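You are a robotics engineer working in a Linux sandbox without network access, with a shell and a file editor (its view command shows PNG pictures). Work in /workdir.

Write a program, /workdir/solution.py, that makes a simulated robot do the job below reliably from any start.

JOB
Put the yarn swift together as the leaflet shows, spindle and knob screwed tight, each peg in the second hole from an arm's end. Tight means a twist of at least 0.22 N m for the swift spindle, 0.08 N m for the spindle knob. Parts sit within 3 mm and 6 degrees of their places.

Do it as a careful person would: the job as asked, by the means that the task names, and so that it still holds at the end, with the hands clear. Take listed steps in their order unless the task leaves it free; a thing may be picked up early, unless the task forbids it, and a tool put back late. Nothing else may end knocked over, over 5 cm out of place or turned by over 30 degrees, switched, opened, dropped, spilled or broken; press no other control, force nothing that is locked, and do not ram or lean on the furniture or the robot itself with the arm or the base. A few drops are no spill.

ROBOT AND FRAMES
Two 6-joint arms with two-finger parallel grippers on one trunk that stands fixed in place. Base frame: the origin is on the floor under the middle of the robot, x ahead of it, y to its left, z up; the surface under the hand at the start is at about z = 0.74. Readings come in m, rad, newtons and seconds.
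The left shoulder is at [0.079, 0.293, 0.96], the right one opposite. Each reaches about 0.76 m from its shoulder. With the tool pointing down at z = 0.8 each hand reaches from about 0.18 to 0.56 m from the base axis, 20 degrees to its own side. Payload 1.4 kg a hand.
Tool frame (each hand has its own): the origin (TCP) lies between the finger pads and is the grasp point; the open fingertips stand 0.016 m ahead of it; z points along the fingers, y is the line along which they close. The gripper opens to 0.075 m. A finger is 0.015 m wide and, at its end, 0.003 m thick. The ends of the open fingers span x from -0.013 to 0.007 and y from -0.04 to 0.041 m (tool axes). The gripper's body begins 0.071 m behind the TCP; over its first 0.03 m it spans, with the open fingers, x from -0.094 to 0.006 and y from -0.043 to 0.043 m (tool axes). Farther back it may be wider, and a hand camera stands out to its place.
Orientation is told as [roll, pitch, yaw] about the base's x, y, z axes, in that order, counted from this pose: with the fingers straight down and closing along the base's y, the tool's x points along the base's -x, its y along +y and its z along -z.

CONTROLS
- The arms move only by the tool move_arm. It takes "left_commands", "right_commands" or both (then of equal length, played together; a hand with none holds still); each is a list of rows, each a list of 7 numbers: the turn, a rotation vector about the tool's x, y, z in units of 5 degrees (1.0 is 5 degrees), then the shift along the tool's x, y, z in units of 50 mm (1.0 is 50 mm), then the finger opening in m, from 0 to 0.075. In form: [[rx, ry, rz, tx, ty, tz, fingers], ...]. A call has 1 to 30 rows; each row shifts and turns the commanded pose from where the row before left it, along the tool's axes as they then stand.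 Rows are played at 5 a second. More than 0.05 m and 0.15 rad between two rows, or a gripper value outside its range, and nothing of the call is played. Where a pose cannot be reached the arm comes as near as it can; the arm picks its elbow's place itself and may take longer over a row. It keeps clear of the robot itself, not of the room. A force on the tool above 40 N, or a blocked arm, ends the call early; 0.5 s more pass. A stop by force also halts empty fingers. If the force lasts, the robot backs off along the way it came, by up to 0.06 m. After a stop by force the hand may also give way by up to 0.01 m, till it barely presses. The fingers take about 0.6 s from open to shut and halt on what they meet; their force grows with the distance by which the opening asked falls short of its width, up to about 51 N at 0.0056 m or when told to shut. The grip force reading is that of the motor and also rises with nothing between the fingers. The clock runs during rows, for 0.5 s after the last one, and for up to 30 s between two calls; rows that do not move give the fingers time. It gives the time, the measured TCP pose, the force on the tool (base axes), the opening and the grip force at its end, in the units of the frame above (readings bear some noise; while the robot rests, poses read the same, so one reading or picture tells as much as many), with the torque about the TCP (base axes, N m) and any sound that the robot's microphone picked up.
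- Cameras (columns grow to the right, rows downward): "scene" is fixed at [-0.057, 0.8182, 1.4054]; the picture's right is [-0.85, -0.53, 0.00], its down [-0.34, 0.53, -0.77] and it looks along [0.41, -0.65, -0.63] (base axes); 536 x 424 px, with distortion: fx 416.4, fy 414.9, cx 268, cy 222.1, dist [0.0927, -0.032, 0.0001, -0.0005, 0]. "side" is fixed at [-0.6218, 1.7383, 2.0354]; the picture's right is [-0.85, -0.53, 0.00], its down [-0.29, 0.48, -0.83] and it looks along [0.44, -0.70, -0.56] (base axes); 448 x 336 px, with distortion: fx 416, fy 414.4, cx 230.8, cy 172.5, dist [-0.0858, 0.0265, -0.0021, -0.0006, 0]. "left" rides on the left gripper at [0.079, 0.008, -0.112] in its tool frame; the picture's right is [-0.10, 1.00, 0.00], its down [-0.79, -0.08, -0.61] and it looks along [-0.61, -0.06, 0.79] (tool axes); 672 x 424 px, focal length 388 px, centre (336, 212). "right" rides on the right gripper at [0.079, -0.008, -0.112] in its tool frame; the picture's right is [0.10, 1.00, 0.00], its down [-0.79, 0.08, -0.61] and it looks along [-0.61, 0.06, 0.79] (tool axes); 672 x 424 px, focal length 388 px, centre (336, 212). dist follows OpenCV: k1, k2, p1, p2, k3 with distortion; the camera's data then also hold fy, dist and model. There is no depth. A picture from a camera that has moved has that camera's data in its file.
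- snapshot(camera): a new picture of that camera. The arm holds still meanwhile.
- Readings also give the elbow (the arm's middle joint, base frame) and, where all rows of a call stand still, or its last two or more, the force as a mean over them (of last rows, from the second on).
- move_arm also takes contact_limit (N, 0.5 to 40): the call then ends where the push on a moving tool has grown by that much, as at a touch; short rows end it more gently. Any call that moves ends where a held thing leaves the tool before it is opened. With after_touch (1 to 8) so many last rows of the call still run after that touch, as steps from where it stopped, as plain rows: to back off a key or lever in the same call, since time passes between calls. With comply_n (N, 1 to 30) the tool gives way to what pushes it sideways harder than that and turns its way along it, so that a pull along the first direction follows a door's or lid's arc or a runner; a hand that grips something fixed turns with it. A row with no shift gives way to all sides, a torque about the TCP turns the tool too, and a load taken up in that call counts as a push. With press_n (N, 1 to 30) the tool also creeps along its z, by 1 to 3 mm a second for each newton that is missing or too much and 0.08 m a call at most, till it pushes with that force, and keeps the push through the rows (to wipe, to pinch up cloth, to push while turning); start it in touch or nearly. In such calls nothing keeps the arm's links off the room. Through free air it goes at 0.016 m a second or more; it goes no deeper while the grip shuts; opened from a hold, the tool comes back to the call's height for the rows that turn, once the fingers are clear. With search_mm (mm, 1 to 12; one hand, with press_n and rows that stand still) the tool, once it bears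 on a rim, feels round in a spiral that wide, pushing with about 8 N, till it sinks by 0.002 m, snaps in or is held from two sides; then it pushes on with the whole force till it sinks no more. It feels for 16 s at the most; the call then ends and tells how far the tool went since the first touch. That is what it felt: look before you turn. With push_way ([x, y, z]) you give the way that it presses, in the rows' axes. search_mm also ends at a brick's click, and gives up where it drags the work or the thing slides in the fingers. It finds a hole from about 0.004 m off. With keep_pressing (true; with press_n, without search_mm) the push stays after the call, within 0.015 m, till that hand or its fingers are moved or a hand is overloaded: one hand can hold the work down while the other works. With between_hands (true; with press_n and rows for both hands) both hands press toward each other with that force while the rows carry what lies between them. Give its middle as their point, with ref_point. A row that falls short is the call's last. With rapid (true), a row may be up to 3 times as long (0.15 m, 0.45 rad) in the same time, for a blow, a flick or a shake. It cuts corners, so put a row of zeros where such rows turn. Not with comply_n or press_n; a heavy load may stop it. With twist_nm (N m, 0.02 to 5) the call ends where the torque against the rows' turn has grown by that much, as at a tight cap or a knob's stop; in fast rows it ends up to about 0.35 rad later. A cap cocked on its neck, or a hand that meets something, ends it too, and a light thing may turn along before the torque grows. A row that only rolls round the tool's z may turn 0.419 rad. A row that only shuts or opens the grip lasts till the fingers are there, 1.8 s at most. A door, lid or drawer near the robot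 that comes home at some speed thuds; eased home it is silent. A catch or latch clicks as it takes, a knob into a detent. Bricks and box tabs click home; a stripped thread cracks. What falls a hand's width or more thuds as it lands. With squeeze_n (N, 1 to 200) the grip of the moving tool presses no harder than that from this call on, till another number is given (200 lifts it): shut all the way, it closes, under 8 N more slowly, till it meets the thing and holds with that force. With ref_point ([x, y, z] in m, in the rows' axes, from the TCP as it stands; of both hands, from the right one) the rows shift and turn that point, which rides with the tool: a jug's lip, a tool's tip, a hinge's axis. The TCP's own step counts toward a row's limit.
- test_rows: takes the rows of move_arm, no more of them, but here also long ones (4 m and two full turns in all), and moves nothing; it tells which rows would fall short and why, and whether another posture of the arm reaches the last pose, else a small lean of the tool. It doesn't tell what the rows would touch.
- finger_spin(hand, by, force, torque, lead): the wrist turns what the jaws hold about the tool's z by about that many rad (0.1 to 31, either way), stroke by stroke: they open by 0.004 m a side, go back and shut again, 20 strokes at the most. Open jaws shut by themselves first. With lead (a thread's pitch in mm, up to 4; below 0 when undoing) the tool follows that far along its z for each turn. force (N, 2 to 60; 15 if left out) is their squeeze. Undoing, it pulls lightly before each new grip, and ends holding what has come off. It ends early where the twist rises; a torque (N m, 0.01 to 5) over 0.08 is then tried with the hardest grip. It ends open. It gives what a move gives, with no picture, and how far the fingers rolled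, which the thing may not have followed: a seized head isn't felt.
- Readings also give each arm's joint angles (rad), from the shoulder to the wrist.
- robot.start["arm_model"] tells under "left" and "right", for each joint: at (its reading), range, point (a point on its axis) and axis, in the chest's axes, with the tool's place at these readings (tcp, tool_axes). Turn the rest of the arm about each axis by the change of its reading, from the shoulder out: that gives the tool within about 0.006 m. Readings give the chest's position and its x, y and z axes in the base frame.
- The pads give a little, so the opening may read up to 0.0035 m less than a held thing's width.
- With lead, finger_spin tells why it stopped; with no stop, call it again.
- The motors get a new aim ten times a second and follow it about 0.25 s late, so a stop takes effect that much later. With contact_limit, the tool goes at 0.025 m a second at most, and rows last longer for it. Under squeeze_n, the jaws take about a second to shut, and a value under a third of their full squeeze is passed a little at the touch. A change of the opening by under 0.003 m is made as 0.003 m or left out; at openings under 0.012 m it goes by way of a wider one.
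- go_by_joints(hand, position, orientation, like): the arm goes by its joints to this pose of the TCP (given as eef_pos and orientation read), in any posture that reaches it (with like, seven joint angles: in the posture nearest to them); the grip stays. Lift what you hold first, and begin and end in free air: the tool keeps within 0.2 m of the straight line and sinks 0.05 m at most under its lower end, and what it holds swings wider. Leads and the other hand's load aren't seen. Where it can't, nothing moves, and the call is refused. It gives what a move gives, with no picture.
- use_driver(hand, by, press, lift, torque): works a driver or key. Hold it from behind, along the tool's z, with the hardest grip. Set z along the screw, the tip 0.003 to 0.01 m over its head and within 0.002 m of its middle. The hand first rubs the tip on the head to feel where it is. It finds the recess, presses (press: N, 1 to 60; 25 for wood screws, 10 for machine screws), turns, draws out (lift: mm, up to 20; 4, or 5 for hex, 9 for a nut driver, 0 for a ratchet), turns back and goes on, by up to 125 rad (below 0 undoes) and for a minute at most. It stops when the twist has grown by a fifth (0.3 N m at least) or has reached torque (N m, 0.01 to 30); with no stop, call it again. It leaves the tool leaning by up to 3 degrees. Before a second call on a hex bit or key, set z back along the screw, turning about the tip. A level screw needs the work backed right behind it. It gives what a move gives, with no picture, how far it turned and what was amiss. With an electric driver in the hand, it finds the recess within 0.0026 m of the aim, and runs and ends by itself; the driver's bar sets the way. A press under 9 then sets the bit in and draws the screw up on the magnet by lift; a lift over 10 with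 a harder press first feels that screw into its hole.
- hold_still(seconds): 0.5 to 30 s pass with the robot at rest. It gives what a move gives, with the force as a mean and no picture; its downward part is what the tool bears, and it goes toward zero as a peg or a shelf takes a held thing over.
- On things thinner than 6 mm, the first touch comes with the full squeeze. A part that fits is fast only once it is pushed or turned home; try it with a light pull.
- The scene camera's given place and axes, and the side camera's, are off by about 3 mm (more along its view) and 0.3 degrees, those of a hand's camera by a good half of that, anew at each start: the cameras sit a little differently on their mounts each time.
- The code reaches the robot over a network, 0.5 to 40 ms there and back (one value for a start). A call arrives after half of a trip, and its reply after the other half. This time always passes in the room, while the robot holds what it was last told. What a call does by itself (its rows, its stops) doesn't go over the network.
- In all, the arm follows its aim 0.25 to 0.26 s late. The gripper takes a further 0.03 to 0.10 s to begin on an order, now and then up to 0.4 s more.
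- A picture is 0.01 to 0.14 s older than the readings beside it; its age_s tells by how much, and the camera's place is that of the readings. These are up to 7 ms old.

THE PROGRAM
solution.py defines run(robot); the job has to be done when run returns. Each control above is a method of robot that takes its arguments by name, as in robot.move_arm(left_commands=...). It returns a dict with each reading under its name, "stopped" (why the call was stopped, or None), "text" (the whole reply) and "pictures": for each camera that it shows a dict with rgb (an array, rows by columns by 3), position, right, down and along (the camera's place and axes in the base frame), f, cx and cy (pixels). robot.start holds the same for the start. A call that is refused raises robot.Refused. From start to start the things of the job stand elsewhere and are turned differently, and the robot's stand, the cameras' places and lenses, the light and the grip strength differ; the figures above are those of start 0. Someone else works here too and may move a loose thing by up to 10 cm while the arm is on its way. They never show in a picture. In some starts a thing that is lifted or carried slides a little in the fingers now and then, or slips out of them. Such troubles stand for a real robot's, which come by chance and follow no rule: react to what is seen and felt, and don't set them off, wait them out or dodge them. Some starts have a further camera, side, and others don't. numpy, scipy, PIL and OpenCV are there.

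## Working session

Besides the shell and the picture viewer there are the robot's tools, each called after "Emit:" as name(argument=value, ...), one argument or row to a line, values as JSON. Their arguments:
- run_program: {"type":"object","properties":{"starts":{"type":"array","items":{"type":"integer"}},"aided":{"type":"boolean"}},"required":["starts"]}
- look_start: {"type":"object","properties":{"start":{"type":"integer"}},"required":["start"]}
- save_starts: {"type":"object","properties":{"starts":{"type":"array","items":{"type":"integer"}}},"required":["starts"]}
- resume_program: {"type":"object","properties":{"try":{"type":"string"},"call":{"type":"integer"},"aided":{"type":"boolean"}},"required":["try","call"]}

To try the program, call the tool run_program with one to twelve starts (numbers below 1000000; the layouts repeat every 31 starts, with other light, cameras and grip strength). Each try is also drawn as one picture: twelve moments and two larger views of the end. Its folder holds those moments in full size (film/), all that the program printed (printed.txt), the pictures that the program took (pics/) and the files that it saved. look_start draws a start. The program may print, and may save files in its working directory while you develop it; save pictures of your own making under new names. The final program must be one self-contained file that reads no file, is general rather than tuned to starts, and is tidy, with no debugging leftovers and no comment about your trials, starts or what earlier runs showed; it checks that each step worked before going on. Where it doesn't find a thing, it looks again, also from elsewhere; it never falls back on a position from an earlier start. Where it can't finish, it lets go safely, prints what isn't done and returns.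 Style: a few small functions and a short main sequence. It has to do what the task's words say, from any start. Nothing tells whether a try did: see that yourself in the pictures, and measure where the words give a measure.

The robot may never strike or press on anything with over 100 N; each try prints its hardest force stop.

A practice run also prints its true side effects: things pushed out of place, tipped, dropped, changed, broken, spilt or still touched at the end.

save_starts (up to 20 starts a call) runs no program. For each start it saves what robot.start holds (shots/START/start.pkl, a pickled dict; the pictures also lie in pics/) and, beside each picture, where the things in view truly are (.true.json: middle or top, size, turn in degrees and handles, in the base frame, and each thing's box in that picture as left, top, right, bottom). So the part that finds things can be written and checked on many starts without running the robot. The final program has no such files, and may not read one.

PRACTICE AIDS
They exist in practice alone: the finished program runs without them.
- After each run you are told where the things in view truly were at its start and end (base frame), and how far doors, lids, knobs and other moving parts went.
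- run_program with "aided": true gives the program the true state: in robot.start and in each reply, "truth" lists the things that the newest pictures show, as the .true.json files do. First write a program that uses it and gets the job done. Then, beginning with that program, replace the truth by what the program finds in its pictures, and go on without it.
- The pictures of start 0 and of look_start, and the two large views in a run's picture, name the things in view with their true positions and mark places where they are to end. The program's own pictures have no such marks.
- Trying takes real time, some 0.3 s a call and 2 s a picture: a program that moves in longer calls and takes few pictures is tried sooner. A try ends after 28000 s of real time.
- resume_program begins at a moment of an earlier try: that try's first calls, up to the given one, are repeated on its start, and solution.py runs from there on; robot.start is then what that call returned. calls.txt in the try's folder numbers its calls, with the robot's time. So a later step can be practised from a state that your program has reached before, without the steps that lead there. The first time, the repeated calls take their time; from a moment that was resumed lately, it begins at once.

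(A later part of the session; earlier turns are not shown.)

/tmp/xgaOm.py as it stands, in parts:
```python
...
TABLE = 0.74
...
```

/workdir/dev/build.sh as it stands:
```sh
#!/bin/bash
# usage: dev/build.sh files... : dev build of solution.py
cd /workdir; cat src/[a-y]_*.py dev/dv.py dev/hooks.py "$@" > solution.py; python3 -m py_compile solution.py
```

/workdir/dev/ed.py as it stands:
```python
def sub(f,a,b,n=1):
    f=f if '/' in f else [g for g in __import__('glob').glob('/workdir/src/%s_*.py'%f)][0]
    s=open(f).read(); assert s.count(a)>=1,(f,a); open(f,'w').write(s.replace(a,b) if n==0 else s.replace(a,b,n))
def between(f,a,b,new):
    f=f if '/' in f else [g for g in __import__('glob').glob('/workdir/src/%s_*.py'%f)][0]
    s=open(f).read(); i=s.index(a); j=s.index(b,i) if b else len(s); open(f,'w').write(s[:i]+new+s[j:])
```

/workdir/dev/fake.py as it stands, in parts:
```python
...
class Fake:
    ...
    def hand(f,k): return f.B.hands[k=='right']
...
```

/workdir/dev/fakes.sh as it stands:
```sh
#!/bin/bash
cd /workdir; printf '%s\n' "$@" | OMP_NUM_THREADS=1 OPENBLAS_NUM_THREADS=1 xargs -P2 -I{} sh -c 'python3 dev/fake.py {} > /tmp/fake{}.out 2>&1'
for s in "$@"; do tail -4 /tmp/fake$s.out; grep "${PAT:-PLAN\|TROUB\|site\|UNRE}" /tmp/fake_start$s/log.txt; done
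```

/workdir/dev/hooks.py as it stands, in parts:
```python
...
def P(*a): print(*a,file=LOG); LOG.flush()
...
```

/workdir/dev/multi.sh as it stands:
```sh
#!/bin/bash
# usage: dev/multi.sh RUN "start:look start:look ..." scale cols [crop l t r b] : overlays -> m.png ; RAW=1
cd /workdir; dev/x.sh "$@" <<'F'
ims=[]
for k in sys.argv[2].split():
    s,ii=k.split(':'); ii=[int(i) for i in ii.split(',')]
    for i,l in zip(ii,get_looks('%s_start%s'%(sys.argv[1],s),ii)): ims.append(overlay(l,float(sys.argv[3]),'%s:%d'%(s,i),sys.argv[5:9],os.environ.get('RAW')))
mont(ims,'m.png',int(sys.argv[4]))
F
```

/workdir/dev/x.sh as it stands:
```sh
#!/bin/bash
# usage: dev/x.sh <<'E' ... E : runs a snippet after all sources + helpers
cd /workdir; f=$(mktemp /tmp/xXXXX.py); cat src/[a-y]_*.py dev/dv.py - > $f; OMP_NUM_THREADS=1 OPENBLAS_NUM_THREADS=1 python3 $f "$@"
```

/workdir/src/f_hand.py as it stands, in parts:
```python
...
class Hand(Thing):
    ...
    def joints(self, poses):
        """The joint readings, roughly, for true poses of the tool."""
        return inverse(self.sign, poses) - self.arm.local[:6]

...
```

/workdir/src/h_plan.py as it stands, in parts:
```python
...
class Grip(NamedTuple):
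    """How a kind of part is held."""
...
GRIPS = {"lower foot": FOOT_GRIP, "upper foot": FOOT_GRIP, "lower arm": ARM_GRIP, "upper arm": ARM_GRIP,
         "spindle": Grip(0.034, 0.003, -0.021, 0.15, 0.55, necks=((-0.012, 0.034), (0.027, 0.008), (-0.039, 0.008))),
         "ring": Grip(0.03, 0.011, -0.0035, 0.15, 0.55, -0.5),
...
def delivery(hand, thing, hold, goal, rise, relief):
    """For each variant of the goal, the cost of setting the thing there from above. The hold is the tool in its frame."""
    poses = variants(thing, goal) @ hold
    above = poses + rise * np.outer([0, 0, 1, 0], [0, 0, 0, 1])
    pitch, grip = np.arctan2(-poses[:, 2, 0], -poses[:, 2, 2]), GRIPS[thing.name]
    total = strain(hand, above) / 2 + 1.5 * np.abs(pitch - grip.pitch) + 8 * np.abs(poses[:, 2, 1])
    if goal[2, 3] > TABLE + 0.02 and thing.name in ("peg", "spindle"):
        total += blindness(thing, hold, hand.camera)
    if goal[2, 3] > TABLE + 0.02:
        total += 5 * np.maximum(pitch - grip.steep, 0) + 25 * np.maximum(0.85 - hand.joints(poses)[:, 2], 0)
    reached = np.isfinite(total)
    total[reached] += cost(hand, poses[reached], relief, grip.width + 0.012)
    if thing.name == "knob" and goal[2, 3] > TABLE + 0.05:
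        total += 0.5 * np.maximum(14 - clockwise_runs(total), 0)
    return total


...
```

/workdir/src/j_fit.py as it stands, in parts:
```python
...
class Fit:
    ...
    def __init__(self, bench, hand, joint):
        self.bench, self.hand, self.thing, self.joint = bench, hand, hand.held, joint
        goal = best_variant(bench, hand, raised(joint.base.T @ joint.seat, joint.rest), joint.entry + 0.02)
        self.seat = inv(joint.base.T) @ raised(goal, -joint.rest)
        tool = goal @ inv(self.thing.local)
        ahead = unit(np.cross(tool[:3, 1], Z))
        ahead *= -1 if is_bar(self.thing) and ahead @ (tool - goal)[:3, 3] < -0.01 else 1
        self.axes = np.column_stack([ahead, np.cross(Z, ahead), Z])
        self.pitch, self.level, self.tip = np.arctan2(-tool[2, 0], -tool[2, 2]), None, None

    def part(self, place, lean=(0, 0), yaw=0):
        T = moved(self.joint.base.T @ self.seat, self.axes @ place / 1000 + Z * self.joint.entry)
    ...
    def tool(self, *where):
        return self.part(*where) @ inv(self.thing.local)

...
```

```bash
cd /workdir; RAW=1 dev/multi.sh 025 "1:35,39 3:33 7:40" 0.8 2; grep -n "look 3[0-9]\|look 4[0-9]\|peck spindle" runs/025_start3/log.txt | cut -c1-80 | head -20; grep -n "look 3[0-9]\|look 4[0-9]\|peck spindle" runs/025_start7/log.txt | cut -c1-80 | head -20
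```

```text
99:>> peck spindle [0 6] [2.9 7.3 1.2] [-0.1 -0.2  0.1]
103:>> peck spindle [0. 0.] [ 0.3  0.9 -0.4] [-0.1 -0.3 -0. ]
107:>> peck spindle [-0.2 -0.2] [ 0.3 -0.1 -0.2] [-0.1 -0.3  0.1]
111:>> peck spindle [-0.8  0. ] [-0.3  1.1  0.6] [-0.1 -0.4  0.2]
115:>> peck spindle [-0.8  0. ] [-0.4 -0.1 -6.8] [-0.1  0.8 -0.1]
129: look 30 left Lfoot Larm Ufoot spindle
132: look 31 left Lfoot Larm spindle Ufoot
139: look 32 left Lfoot Larm spindle Ufoot
145: look 33 left Lfoot Larm spindle Ufoot
151: look 34 left Lfoot(-1,-1,0|0.1) Larm spindle! Ufoot spindle!
157: look 35 left Lfoot(-2,-1,0|0.2) Larm spindle Ufoot
163: look 36 left Lfoot(-1,1,0|0.3) Larm spindle Ufoot
169: look 37 left Lfoot(-1,-1,0|0.2) Larm spindle Ufoot
175: look 38 left Lfoot Larm spindle Ufoot
181: look 39 left Lfoot(-1,-1,-0|0.4) Larm spindle Ufoot
187: look 40 left Lfoot(-1,1,0|0.2) Larm spindle Ufoot
231: look 41 left Lfoot Larm spindle Ufoot
269: look 42 left Lfoot(-2,0,0|0.9) Larm spindle Ufoot
278: look 43 left Lfoot(-2,-2,-0|0.5) Larm Ufoot spindle
283: look 44 left block(0,-1,2|0.1) Ufoot(-2,1,-0|0.1) ring peg knob
119:>> peck spindle [0 6] [1.  6.4 0.5] [0.2 0.1 0.1]
123:>> peck spindle [0. 0.] [ 1.   2.3 -0.2] [-0.6 -0.2  0.4]
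127:>> peck spindle [0. 0.] [-0.7  0.2 -6. ] [-0.2  0.3 -0.2]
128: look 30 left Ufoot(1,1,0|0.0) Lfoot spindle Larm
131: look 31 left Ufoot(-1,-0,0|0.1) Lfoot spindle Larm
135: look 32 left Lfoot Larm Ufoot spindle(-0,-0,-0|0.6)
141: look 33 left Lfoot(0,-1,-1|0.2) Larm(0,0,-1|0.1) Ufoot spindle
144: look 34 left Lfoot Larm spindle Ufoot
150: look 35 left Lfoot Larm spindle Ufoot
156: look 36 left Lfoot Larm spindle Ufoot
162: look 37 left Lfoot Larm spindle Ufoot
168: look 38 left Lfoot Larm spindle Ufoot
174: look 39 left Lfoot(-0,-1,-0|0.2) Larm spindle Ufoot
180: look 40 left Lfoot Larm spindle Ufoot
186: look 41 left Lfoot Larm spindle Ufoot
192: look 42 left Lfoot(1,1,0|0.3) Larm spindle Ufoot
226: look 43 left Lfoot Larm spindle Ufoot
284: look 44 left Lfoot(-0,0,0|0.7) Larm spindle Ufoot
297: look 45 left Lfoot Larm spindle Ufoot
302: look 46 left Ufoot block Lfoot ring Uarm spindle knob.
```

View /workdir/m.png

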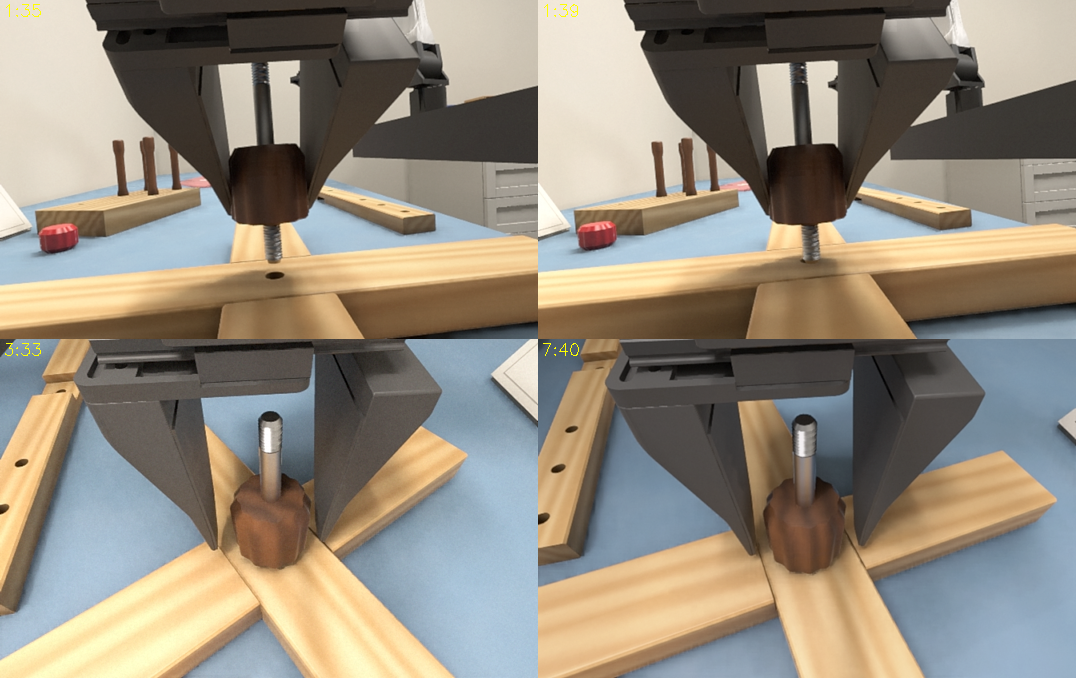

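```bash
cd /workdir; sed -n 96,104p runs/025_start3/log.txt | cut -c1-90;  sed -n 116,124p runs/025_start7/log.txt | cut -c1-90; grep -n -A1 "peck spindle" runs/025_start11/log.txt | head -4 | cut -c1-90; grep -n -A1 "peck spindle" runs/025_start12/log.txt | head -4 | cut -c1-90;  grep -n -A1 "peck spindle" runs/024_start112/log.txt | head -4 | cut -c1-90; grep -n -A1 "peck spindle" runs/025_start13/log.txt | head -4 | cut -c1-90; grep '>> peck spindle\|>>   then\|>> feel' runs/025_start1/log.txt | head -40 | cut -c1-90
```

```text
   #61 100.7s l 2r  [0.4602, 0.1966, 0.8077] F [-2.1, 1.6, 0.6] M [-0.01, 0.03, 0.01] g 0.
 look 22 left Larm Lfoot Ufoot spindle
   #63 103.2s l 8r  [0.4672, 0.1908, 0.8025] F [0.9, -1.3, 3.5] M [0.0, 0.04, 0.04] g 0.03
>> peck spindle [0 6] [2.9 7.3 1.2] [-0.1 -0.2  0.1]
 look 23 left Lfoot Ufoot spindle Larm
>> feel [2.  7.6 1.4]
   #65 105.7s l 8r  [0.4611, 0.1939, 0.8021] F [-0.3, 1.1, 2.2] M [0.05, 0.06, 0.01] g 0.0
>> peck spindle [0. 0.] [ 0.3  0.9 -0.4] [-0.1 -0.3 -0. ]
 look 24 left Lfoot Ufoot Larm spindle
   #79 151.8s l 2r  [0.4034, 0.1096, 0.8085] F [0.3, 1.4, -0.4] M [0.03, 0.06, 0.04] g 0.0
 look 27 left Ufoot Lfoot Larm spindle
   #81 154.4s l 8r  [0.4086, 0.1049, 0.8027] F [-1.0, 1.8, 2.3] M [-0.04, -0.02, -0.01] g 
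>> peck spindle [0 6] [1.  6.4 0.5] [0.2 0.1 0.1]
 look 28 left Lfoot Ufoot spindle Larm
>> feel [1.5 6.3 0.6]
   #83 157.0s l 8r  [0.4048, 0.1073, 0.8025] F [-1.3, 1.9, 3.1] M [-0.01, 0.05, -0.02] g 0
>> peck spindle [0. 0.] [ 1.   2.3 -0.2] [-0.6 -0.2  0.4]
 look 29 left Ufoot Lfoot spindle Larm
120:>> peck spindle [0 6] [-0.8  4.9  0.5] [0.3 0.1 0.1]
121- look 30 right Lfoot Uarm Ufoot Larm spindle
--
124:>> peck spindle [0. 0.] [-0.1 -1.5 -0.4] [ 0.8 -0.2  0.1]
184:>> peck spindle [0 6] [0.3 6.1 2.3] [-0.1 -0.8  0.2]
185- look 47 left Lfoot(-0,-1,-0|0.0) Ufoot spindle Larm
--
188:>> peck spindle [0. 0.] [-0.6  1.3  0. ] [-0.3 -0.5 -0.2]
136:>> peck spindle [0 6] [ 0.2  5.8 -0.3] [0.4 0.3 0. ]
137- look 35 right Ufoot(-1,-1,-1|0.3) Larm Lfoot! spindle Lfoot!
--
140:>> peck spindle [0. 0.] [1.2 2.6 0.5] [0.3 0.2 0. ]
118:>> peck spindle [0 6] [-2.3  5.   5.6] [-0.6 -1.1 -0.4]
119- look 29 left Lfoot(-2,-0,-0|0.3) Ufoot(1,1,-0|0.5) spindle knob
--
122:>> peck spindle [0. 0.] [-0.8  1.1  0.3] [-0.4 -0.5  0.1]
>> peck spindle [0 6] [ 0.7  4.9 -0. ] [-0.2  0.3  0.3]
>> feel [2.2 4.9 0.2]
>> peck spindle [0. 0.] [ 1.2 -1.1  0.1] [0.2 0.3 0.1]
>>   then [ 0.9 -0.6  0. ] 0.1
>> peck spindle [-0.8  0. ] [ 1.3 -0.5 -0.1] [0.2 0.2 0.1]
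>>   then [ 1.1 -0.4 -0.1] -0.0
>> peck spindle [-0.8  0. ] [-0.8  0.   0. ] [-0.1  0.4 -0. ]
>>   then [ 0.2 -1.1  0.1] 0.1
>> peck spindle [-1.  0.] [-0.8 -0.4  0. ] [-0.   0.4  0.3]
>>   then [-0.5 -0.2  0.1] 0.1
>> peck spindle [-2.  0.] [-1.5  1.1  0.1] [-0.1  0.4 -0. ]
>>   then [-1.5  1.   0. ] 0.2
>> peck spindle [-2.2 -0.2] [-2.1  0.7 -0.1] [-0.1  0.3 -0.2]
>>   then [-2.2  0.9 -0.1] 0.1
>> peck spindle [2.5 0.2] [ 1.1  1.1 -0.1] [-0.2  0.2 -0. ]
>>   then [ 0.9  1.2 -0.1] 0.0
>> peck spindle [2.5 0. ] [ 2.5 -0.7  0. ] [ 0.   0.1 -0.1]
>>   then [ 2.  -0.2 -0.1] 0.1
>> peck spindle [-2.  -0.5] [-1.4 -0.8 -0.2] [ 0.1  0.1 -0.1]
>>   then [-0.5 -1.7  0. ] 0.1
>> peck spindle [-2.  -0.2] [-1.4 -0.5 -0.1] [0.  0.1 0. ]
>>   then [-1.5 -0.6 -0. ] -0.0
>> peck spindle [0 6] [ 0.   5.4 -0.7] [ 0.2 -0.1  0. ]
>> feel [ 0.4  5.1 -0.2]
>> peck spindle [-3.2 -0.2] [-2.1  0.7 -0.2] [-0.3  0.1  0.1]
>>   then [-1.3  0.2  0.1] -0.1
>> peck spindle [3.2 0. ] [ 3.7 -0.  -0.3] [-0.1  0.2  0.1]
>>   then [ 3.2  1.  -0.3] -0.4
>> peck spindle [-3.2 -0.2] [-2.2  0.   0. ] [ 0.1 -0.  -0. ]
>>   then [-1.5 -0.8  0.1] -0.2
>> peck spindle [-3.2 -0.2] [-2.7  0.4  0.2] [0.  0.1 0.1]
>>   then [-2.9  0.4 -0. ] -0.0
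>> peck spindle [ 3.5 -0.2] [3.8 0.6 0. ] [-0.2  0.4  0.1]
>>   then [ 3.3  1.  -0.2] 0.0
>> peck spindle [ 3.5 -0.5] [ 2.6 -0.6 -4. ] [-0.1  0.  -0. ]
>>   then [ 3.2 -0.6 -3.8] -3.8
>> feel [-0.   5.9 -0.4]
>>   then [-0.3  3.3  0.3] 0.6
>>   then [ 0.4  0.4 -1.1] -0.8
>> feel [ 1.1  6.2 -1. ]
```

```bash
cd /workdir; RAW=1 dev/multi.sh 025 "3:22,24 7:27 11:30 12:47 13:29" 0.6 3
```

```text
(no output)
```

View /workdir/m.png

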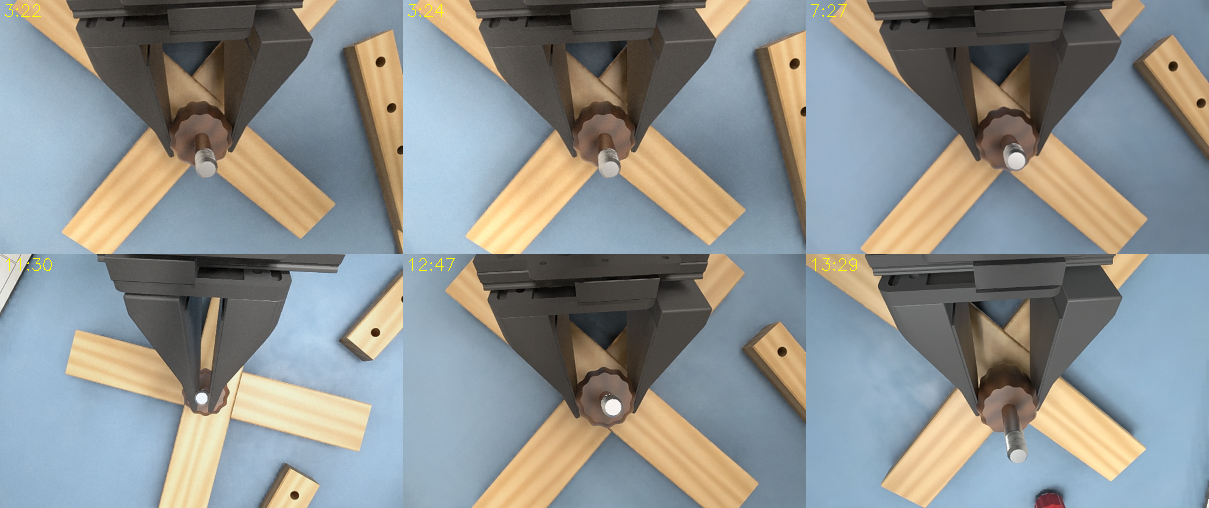

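```bash
cd /workdir; PYTHONPATH=dev python3 - <<'E'
from ed import *
sub('h','''    if goal[2, 3] > TABLE + 0.02 and thing.name in ("peg", "spindle"):
''','''    if goal[2, 3] > TABLE + 0.05 and thing.name == "peg":
''')
sub('h','''"spindle": Grip(0.034, 0.003, -0.021, 0.15, 0.55, necks''','''"spindle": Grip(0.034, 0.003, -0.021, 0.15, 0.35, necks''')
sub('j','''        self.pitch, self.level, self.tip = np.arctan2(-tool[2, 0], -tool[2, 2]), None, None
''','''        self.pitch, self.level, self.tip = np.arctan2(-tool[2, 0], -tool[2, 2]), None, None
        P('>> fit', self.thing.name, hand.name, round(self.pitch, 2), hand.joints(tool).round(2))  #D
''')
E
cat src/d_kin.py; PAT='PLAN spindle\|PLAN relay spindle\|TROUB\|UNRE\|>> fit peg\|>> peg' dev/fakes.sh 1 13 20 27 2>&1 | cut -c1-200
```

```text
# ---------------------------------------------------------------- kinematics

LIMITS = np.array([[-2.583, 3.019], [-1.536, 2.059], [0.34, 3.054], [-1.536, 1.536], [0.035, 3.107], [-2.059, 2.059]])
UPPER, FORE, BEND, WRIST = 0.264, 0.2523, 0.2403, 0.0739
WRIST_TO_TCP = np.array([0.044, 0, 0.1664])
STIFFNESS = np.array([80, 80, 80, 10, 10, 10])


def shoulder(sign):
    return np.array([0.06, 0.3 * sign, 0.96])


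def forward(sign, q):
    """The tool's pose and the places of shoulder, elbow and the two wrist joints. sign is 1 for the left arm."""
    out = np.array([np.cos(q[0]), -sign * np.sin(q[0]), 0])

    def leaning(angle):
        return out * np.sin(angle) + Z * np.cos(angle)

    pitch = q[1] + q[2] + q[3]
    joints = shoulder(sign) + np.cumsum([0.02 * out, UPPER * leaning(q[1]), FORE * leaning(q[1] + q[2] - BEND),
                                         WRIST * leaning(pitch)], axis=0)
    ahead = leaning(pitch - np.pi / 2)
    R = np.column_stack([-ahead, np.cross(Z, out), leaning(pitch)])
    R = rot(ahead * sign * (q[4] - np.pi / 2)) @ R @ rot(-Z * sign * q[5])
    return pose(joints[3] + R @ WRIST_TO_TCP, R), joints


def inverse(sign, T):
    """The joint angles for one tool pose or a stack of them. For a pose that is too far, the elbow is at its end."""
    R = T[..., :3, :3]
    x, y, z = np.moveaxis(T[..., :3, 3] - R @ WRIST_TO_TCP - shoulder(sign), -1, 0)
    turn = np.arctan2(y, x)
    c, s = np.cos(turn), np.sin(turn)
    pitch = np.arctan2(R[..., 0, 2] * c + R[..., 1, 2] * s, R[..., 2, 2]) % (2 * np.pi)
    lean = np.arcsin(np.clip(R[..., 1, 2] * c - R[..., 0, 2] * s, -1, 1))
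    ahead = np.stack([-c * np.cos(pitch), -s * np.cos(pitch), np.sin(pitch)], -1)
    roll = np.arctan2((ahead * R[..., 1]).sum(-1), -(ahead * R[..., 0]).sum(-1))
    r, h = np.hypot(x, y) - 0.02 - WRIST * np.sin(pitch), z - WRIST * np.cos(pitch)
    fold = np.clip((r * r + h * h - UPPER ** 2 - FORE ** 2) / (2 * UPPER * FORE), -1, np.cos(LIMITS[2, 0] - BEND))
    elbow = np.arccos(fold)
    lift = np.arctan2(r, h) - np.arctan2(FORE * np.sin(elbow), UPPER + FORE * fold)
    return np.stack([-sign * turn, lift, elbow + BEND, pitch - lift - elbow - BEND, np.pi / 2 + sign * lean, -sign * roll], -1)


def sprung(sign, T, wrench):
    """The joints are springs: this is the command under which the tool, held at T, exerts that force and torque."""
    q = inverse(sign, T)
    held = forward(sign, q)[0]
    slopes = np.array([gap(held, forward(sign, q + step)[0]) / 1e-5 for step in 1e-5 * np.eye(6)])
    return forward(sign, q + slopes @ wrench / STIFFNESS)[0] @ inv(held) @ T


def slack(q):
    """How far the joints are from their nearest end, in rad."""
    return np.minimum(q - LIMITS[:, 0], LIMITS[:, 1] - q).min(-1)


def clamped(sign, T):
    """T, or the pose next to it at which no joint is beyond its end."""
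    return forward(sign, np.clip(inverse(sign, T), *LIMITS.T))[0]
The yarn swift is together.
1 robot 608 s, cpu 31 s
PLAN spindle inf None None
PLAN relay spindle 5.7 ('left', array([ 0.  ,  0.5 , -0.01,  0.03,  0.  ]), array([0.49, 0.31]))
PLAN spindle 4.2 left [ 0.   -0.7  -0.01  0.03  0.  ]
>> peg 0.8 0
>> peg left off [0. 0. 0.] tilt [0. 0.]  
>> peg 0.8 0
>> peg left off [0. 0. 0.] tilt [0. 0.]  
>> peg 3.3 0
>> peg left off [0. 0. 0.] tilt [0. 0.]  
>> peg 3.5 0
>> peg left off [0. 0. 0.] tilt [0. 0.]  
The yarn swift is together.
13 robot 607 s, cpu 32 s
PLAN spindle 6.1 left [ 3.14  0.3   0.03  0.01 -0.2 ]
PLAN relay spindle 5.8 ('left', array([ 0.  ,  0.1 , -0.01,  0.03,  0.2 ]), array([ 0.3 , -0.02]))
>> peg 1.4 0
>> peg left off [0. 0. 0.] tilt [0. 0.]  
>> peg 1.6 0
>> peg left off [0. 0. 0.] tilt [0. 0.]  
>> peg 2.4 0
>> peg left off [0. 0. 0.] tilt [0. 0.]  
>> peg 4.0 0
>> peg left off [0. 0. 0.] tilt [0. 0.]  
The yarn swift is together.
20 robot 581 s, cpu 39 s
PLAN spindle 7.5 right [3.14 0.8  0.03 0.01 0.  ]
PLAN relay spindle 6.2 ('right', array([ 3.14,  0.6 , -0.01,  0.03,  0.  ]), array([ 0.34, -0.27]))
>> peg 1.0 0
>> peg left off [0. 0. 0.] tilt [0. 0.]  
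>> peg 0.9 0
>> peg left off [0. 0. 0.] tilt [0. 0.]  
>> peg 1.6 0
>> peg left off [ 0. -0.  0.] tilt [0. 0.]  
>> peg 2.5 0
>> peg left off [0. 0. 0.] tilt [0. 0.]  
The yarn swift is together.
27 robot 612 s, cpu 26 s
PLAN spindle 8.2 left [ 3.14  0.4   0.03  0.01 -0.2 ]
PLAN relay spindle 6.1 ('right', array([ 3.14,  0.4 , -0.01,  0.03,  0.  ]), array([ 0.34, -0.27]))
PLAN spindle 4.1 right [ 0.   -0.7  -0.01  0.03  0.  ]
>> peg 0.9 0
>> peg left off [-0.  0.  0.] tilt [0. 0.]  
>> peg 1.0 0
>> peg left off [-0.  0.  0.] tilt [0. 0.]  
>> peg 3.0 0
>> peg left off [0. 0. 0.] tilt [0. 0.]  
>> peg 4.3 0
>> peg left off [0. 0. 0.] tilt [0. 0.]  
```

```bash
cd /workdir; head -30 dev/fake.py; ls -la solution.py src/h_plan.py
```

```text
# a kinematic stand-in: perfect motion, no pictures; for catching errors in the planning code
import sys,os,pickle,numpy as np,importlib.util,time
s=int(sys.argv[1]); d='/tmp/fake_start%d'%s; os.makedirs(d,exist_ok=True); os.chdir(d)
ns={'__name__':'sol'}; import types; m=types.ModuleType('sol'); sys.modules['sol']=m; exec(open('/workdir/solution.py').read(),m.__dict__)
globals().update({k:v for k,v in m.__dict__.items() if not k.startswith('__')})
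class Fake:
    Refused=RuntimeError
    def __init__(f):
        f.start=pickle.load(open('/workdir/shots/%d/start.pkl'%(s%31),'rb')); f.T={k:Tof(f.start,k) for k in('left','right')}; f.o={k:.075 for k in f.T}; f.t=0; f.B=None
    def reply(f):
        r=dict(stopped=None,text='',time_s=f.t)
        for k,T in f.T.items():
            r.update({k+'_eef_pos':T[:3,3].round(4).tolist(),k+'_orientation':Rotation.from_matrix(T[:3,:3]@DOWN.T).as_euler('xyz').tolist(),k+'_contact_force':[0,0,0],k+'_ft_torque':[0,0,0],k+'_opening':f.o[k],k+'_gripper_force':0,k+'_joint angles':[0]*7})
        return r
    def move_arm(f,left_commands=None,right_commands=None,**kw):
        for k,rows in(('left',left_commands),('right',right_commands)):
            for r in rows or []:
                assert norm(r[3:6])<=1.0001 and norm(np.radians(np.array(r[:3])*5))<=.1501 or kw.get('rapid') or norm(r[:2])+norm(r[3:6])<1e-9,r
                f.T[k]=f.T[k]@pose(np.array(r[3:6])*.05,rot(np.radians(np.array(r[:3])*5)))
                q=inverse(1 if k=='left' else -1,f.T[k])
                if slack(q)<0: P('UNREACHABLE',q)
                if r[6]>0: f.o[k]=r[6]
                elif f.o[k]>0 and not f.hand(k).held: f.o[k]=next((fr.frame.f_locals['width'] for fr in __import__('inspect').stack(0) if 'width' in fr.frame.f_locals),.032)
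        f.t+=.5+.2*len(left_commands or right_commands); return f.reply()
    def hand(f,k): return f.B.hands[k=='right']
    def go_by_joints(f,**kw): f.t+=.9; return f.reply()
    def finger_spin(f,**kw): f.t+=20; return f.reply()
F=Fake(); LAY=pickle.load(open('/workdir/dev/layouts.pkl','rb'))[s%31]
rng=np.random.default_rng(s); MOVES=s//31
def look(B,hand,*a,**k): F.B=B; return {t:True for t in B.things}
-rw-r--r-- 1 agent agent 109624 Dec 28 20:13 solution.py
-rw-r--r-- 1 agent agent  12678 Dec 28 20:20 src/h_plan.py
```

```bash
cd /workdir; sed -i 's|^cd /workdir; printf|cd /workdir; dev/build.sh; printf|' dev/fakes.sh;  PAT='PLAN spindle\|PLAN relay spindle\|TROUB\|UNRE\|>> fit peg\|>> fit spi\|>> peg [0-9]' dev/fakes.sh 1 13 20 27 2>&1 | cut -c1-200
```

```text
The yarn swift is together.
1 robot 612 s, cpu 30 s
PLAN spindle inf None None
PLAN relay spindle 4.9 ('left', array([ 0.  ,  0.5 , -0.01,  0.03,  0.  ]), array([0.53, 0.37]))
PLAN spindle 3.6 left [ 3.14  0.6  -0.01  0.03  0.  ]
>> fit spindle left -0.97 [ 0.94  0.93  1.81  0.63  2.52 -1.3 ]
>> peg 0.8 0
>> fit peg right 0.3 [0.7  0.54 1.44 0.86 1.57 0.01]
>> peg 0.8 0
>> fit peg right 0.3 [ 1.14  0.66  1.25  0.93  1.55 -0.07]
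>> peg 3.3 0
>> fit peg right 0.75 [0.73 1.01 0.91 0.47 1.6  0.03]
>> peg 3.5 0
>> fit peg right 0.9 [ 1.    0.98  1.05  0.22  1.41 -0.13]
The yarn swift is together.
13 robot 603 s, cpu 20 s
PLAN spindle 4.0 left [ 3.14  0.6  -0.01  0.03 -0.2 ]
>> fit spindle left -0.97 [-0.3   1.    1.68  0.94  0.69  0.99]
>> peg 1.4 0
>> fit peg right 0.6 [1.07 0.58 1.59 0.37 1.63 0.08]
>> peg 1.6 0
>> fit peg left 0.6 [0.35 0.46 1.78 0.3  1.58 0.01]
>> peg 2.4 0
>> fit peg left 0.75 [0.08 0.47 1.79 0.45 2.21 0.92]
>> peg 4.0 0
>> fit peg left 0.9 [ 0.3  -0.03  2.46  0.67  2.47  1.52]
The yarn swift is together.
20 robot 582 s, cpu 34 s
PLAN spindle 5.4 right [3.14 0.9  0.03 0.01 0.  ]
>> fit spindle right -0.97 [ 1.21  1.25  0.91  0.82  2.53 -1.77]
>> peg 1.0 0
>> fit peg right 0.3 [0.71 0.68 1.22 0.95 1.61 0.12]
>> peg 0.9 0
>> fit peg right 0.3 [1.13 0.8  1.02 1.02 1.57 0.01]
>> peg 1.6 0
>> fit peg left 0.6 [0.32 0.62 1.54 0.39 1.64 0.1 ]
>> peg 2.5 0
>> fit peg left 0.6 [-0.12  0.19  2.11  0.54  1.05 -1.01]
The yarn swift is together.
27 robot 589 s, cpu 20 s
PLAN spindle 4.3 left [ 3.14  0.7  -0.01  0.03 -0.4 ]
>> fit spindle left -0.87 [ 0.85  0.81  1.98  0.59  2.42 -1.26]
>> peg 0.9 0
>> fit peg right 0.3 [1.18 0.75 1.11 0.99 1.6  0.09]
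>> peg 1.0 0
>> fit peg right 0.3 [ 0.77  0.83  0.97  1.05  1.56 -0.05]
>> peg 3.0 0
>> fit peg left 0.75 [0.33 0.47 1.8  0.33 2.13 0.73]
>> peg 4.3 0
>> fit peg left 0.9 [-0.45  0.06  2.38  0.57  0.68 -1.4 ]
```

```bash
cd /workdir; PAT='TROUB\|UNRE' dev/fakes.sh 8 21 22 23 24 25 26 28 29 30 6 15 2>&1 | cut -c1-160
```

```text
The yarn swift is together.
8 robot 580 s, cpu 33 s
The yarn swift is together.
21 robot 560 s, cpu 15 s
The yarn swift is together.
22 robot 559 s, cpu 21 s
The yarn swift is together.
23 robot 575 s, cpu 19 s
The yarn swift is together.
24 robot 590 s, cpu 24 s
The yarn swift is together.
25 robot 658 s, cpu 37 s
The yarn swift is together.
26 robot 534 s, cpu 16 s
The yarn swift is together.
28 robot 574 s, cpu 18 s
The yarn swift is together.
29 robot 618 s, cpu 29 s
The yarn swift is together.
30 robot 611 s, cpu 30 s
The yarn swift is together.
6 robot 603 s, cpu 27 s
The yarn swift is together.
15 robot 553 s, cpu 19 s
```

```bash
cd /workdir; grep -n TMAX dev/hooks.py; sed -i 's/TMAX *= *1150/TMAX=1300/' dev/hooks.py; dev/build.sh; cp -r src bak/src_026
```

```text
5:TMAX=1150 if 'fake' not in os.getcwd() else 1e9
17:            if s.t>TMAX: raise RuntimeError('dev abort')
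```

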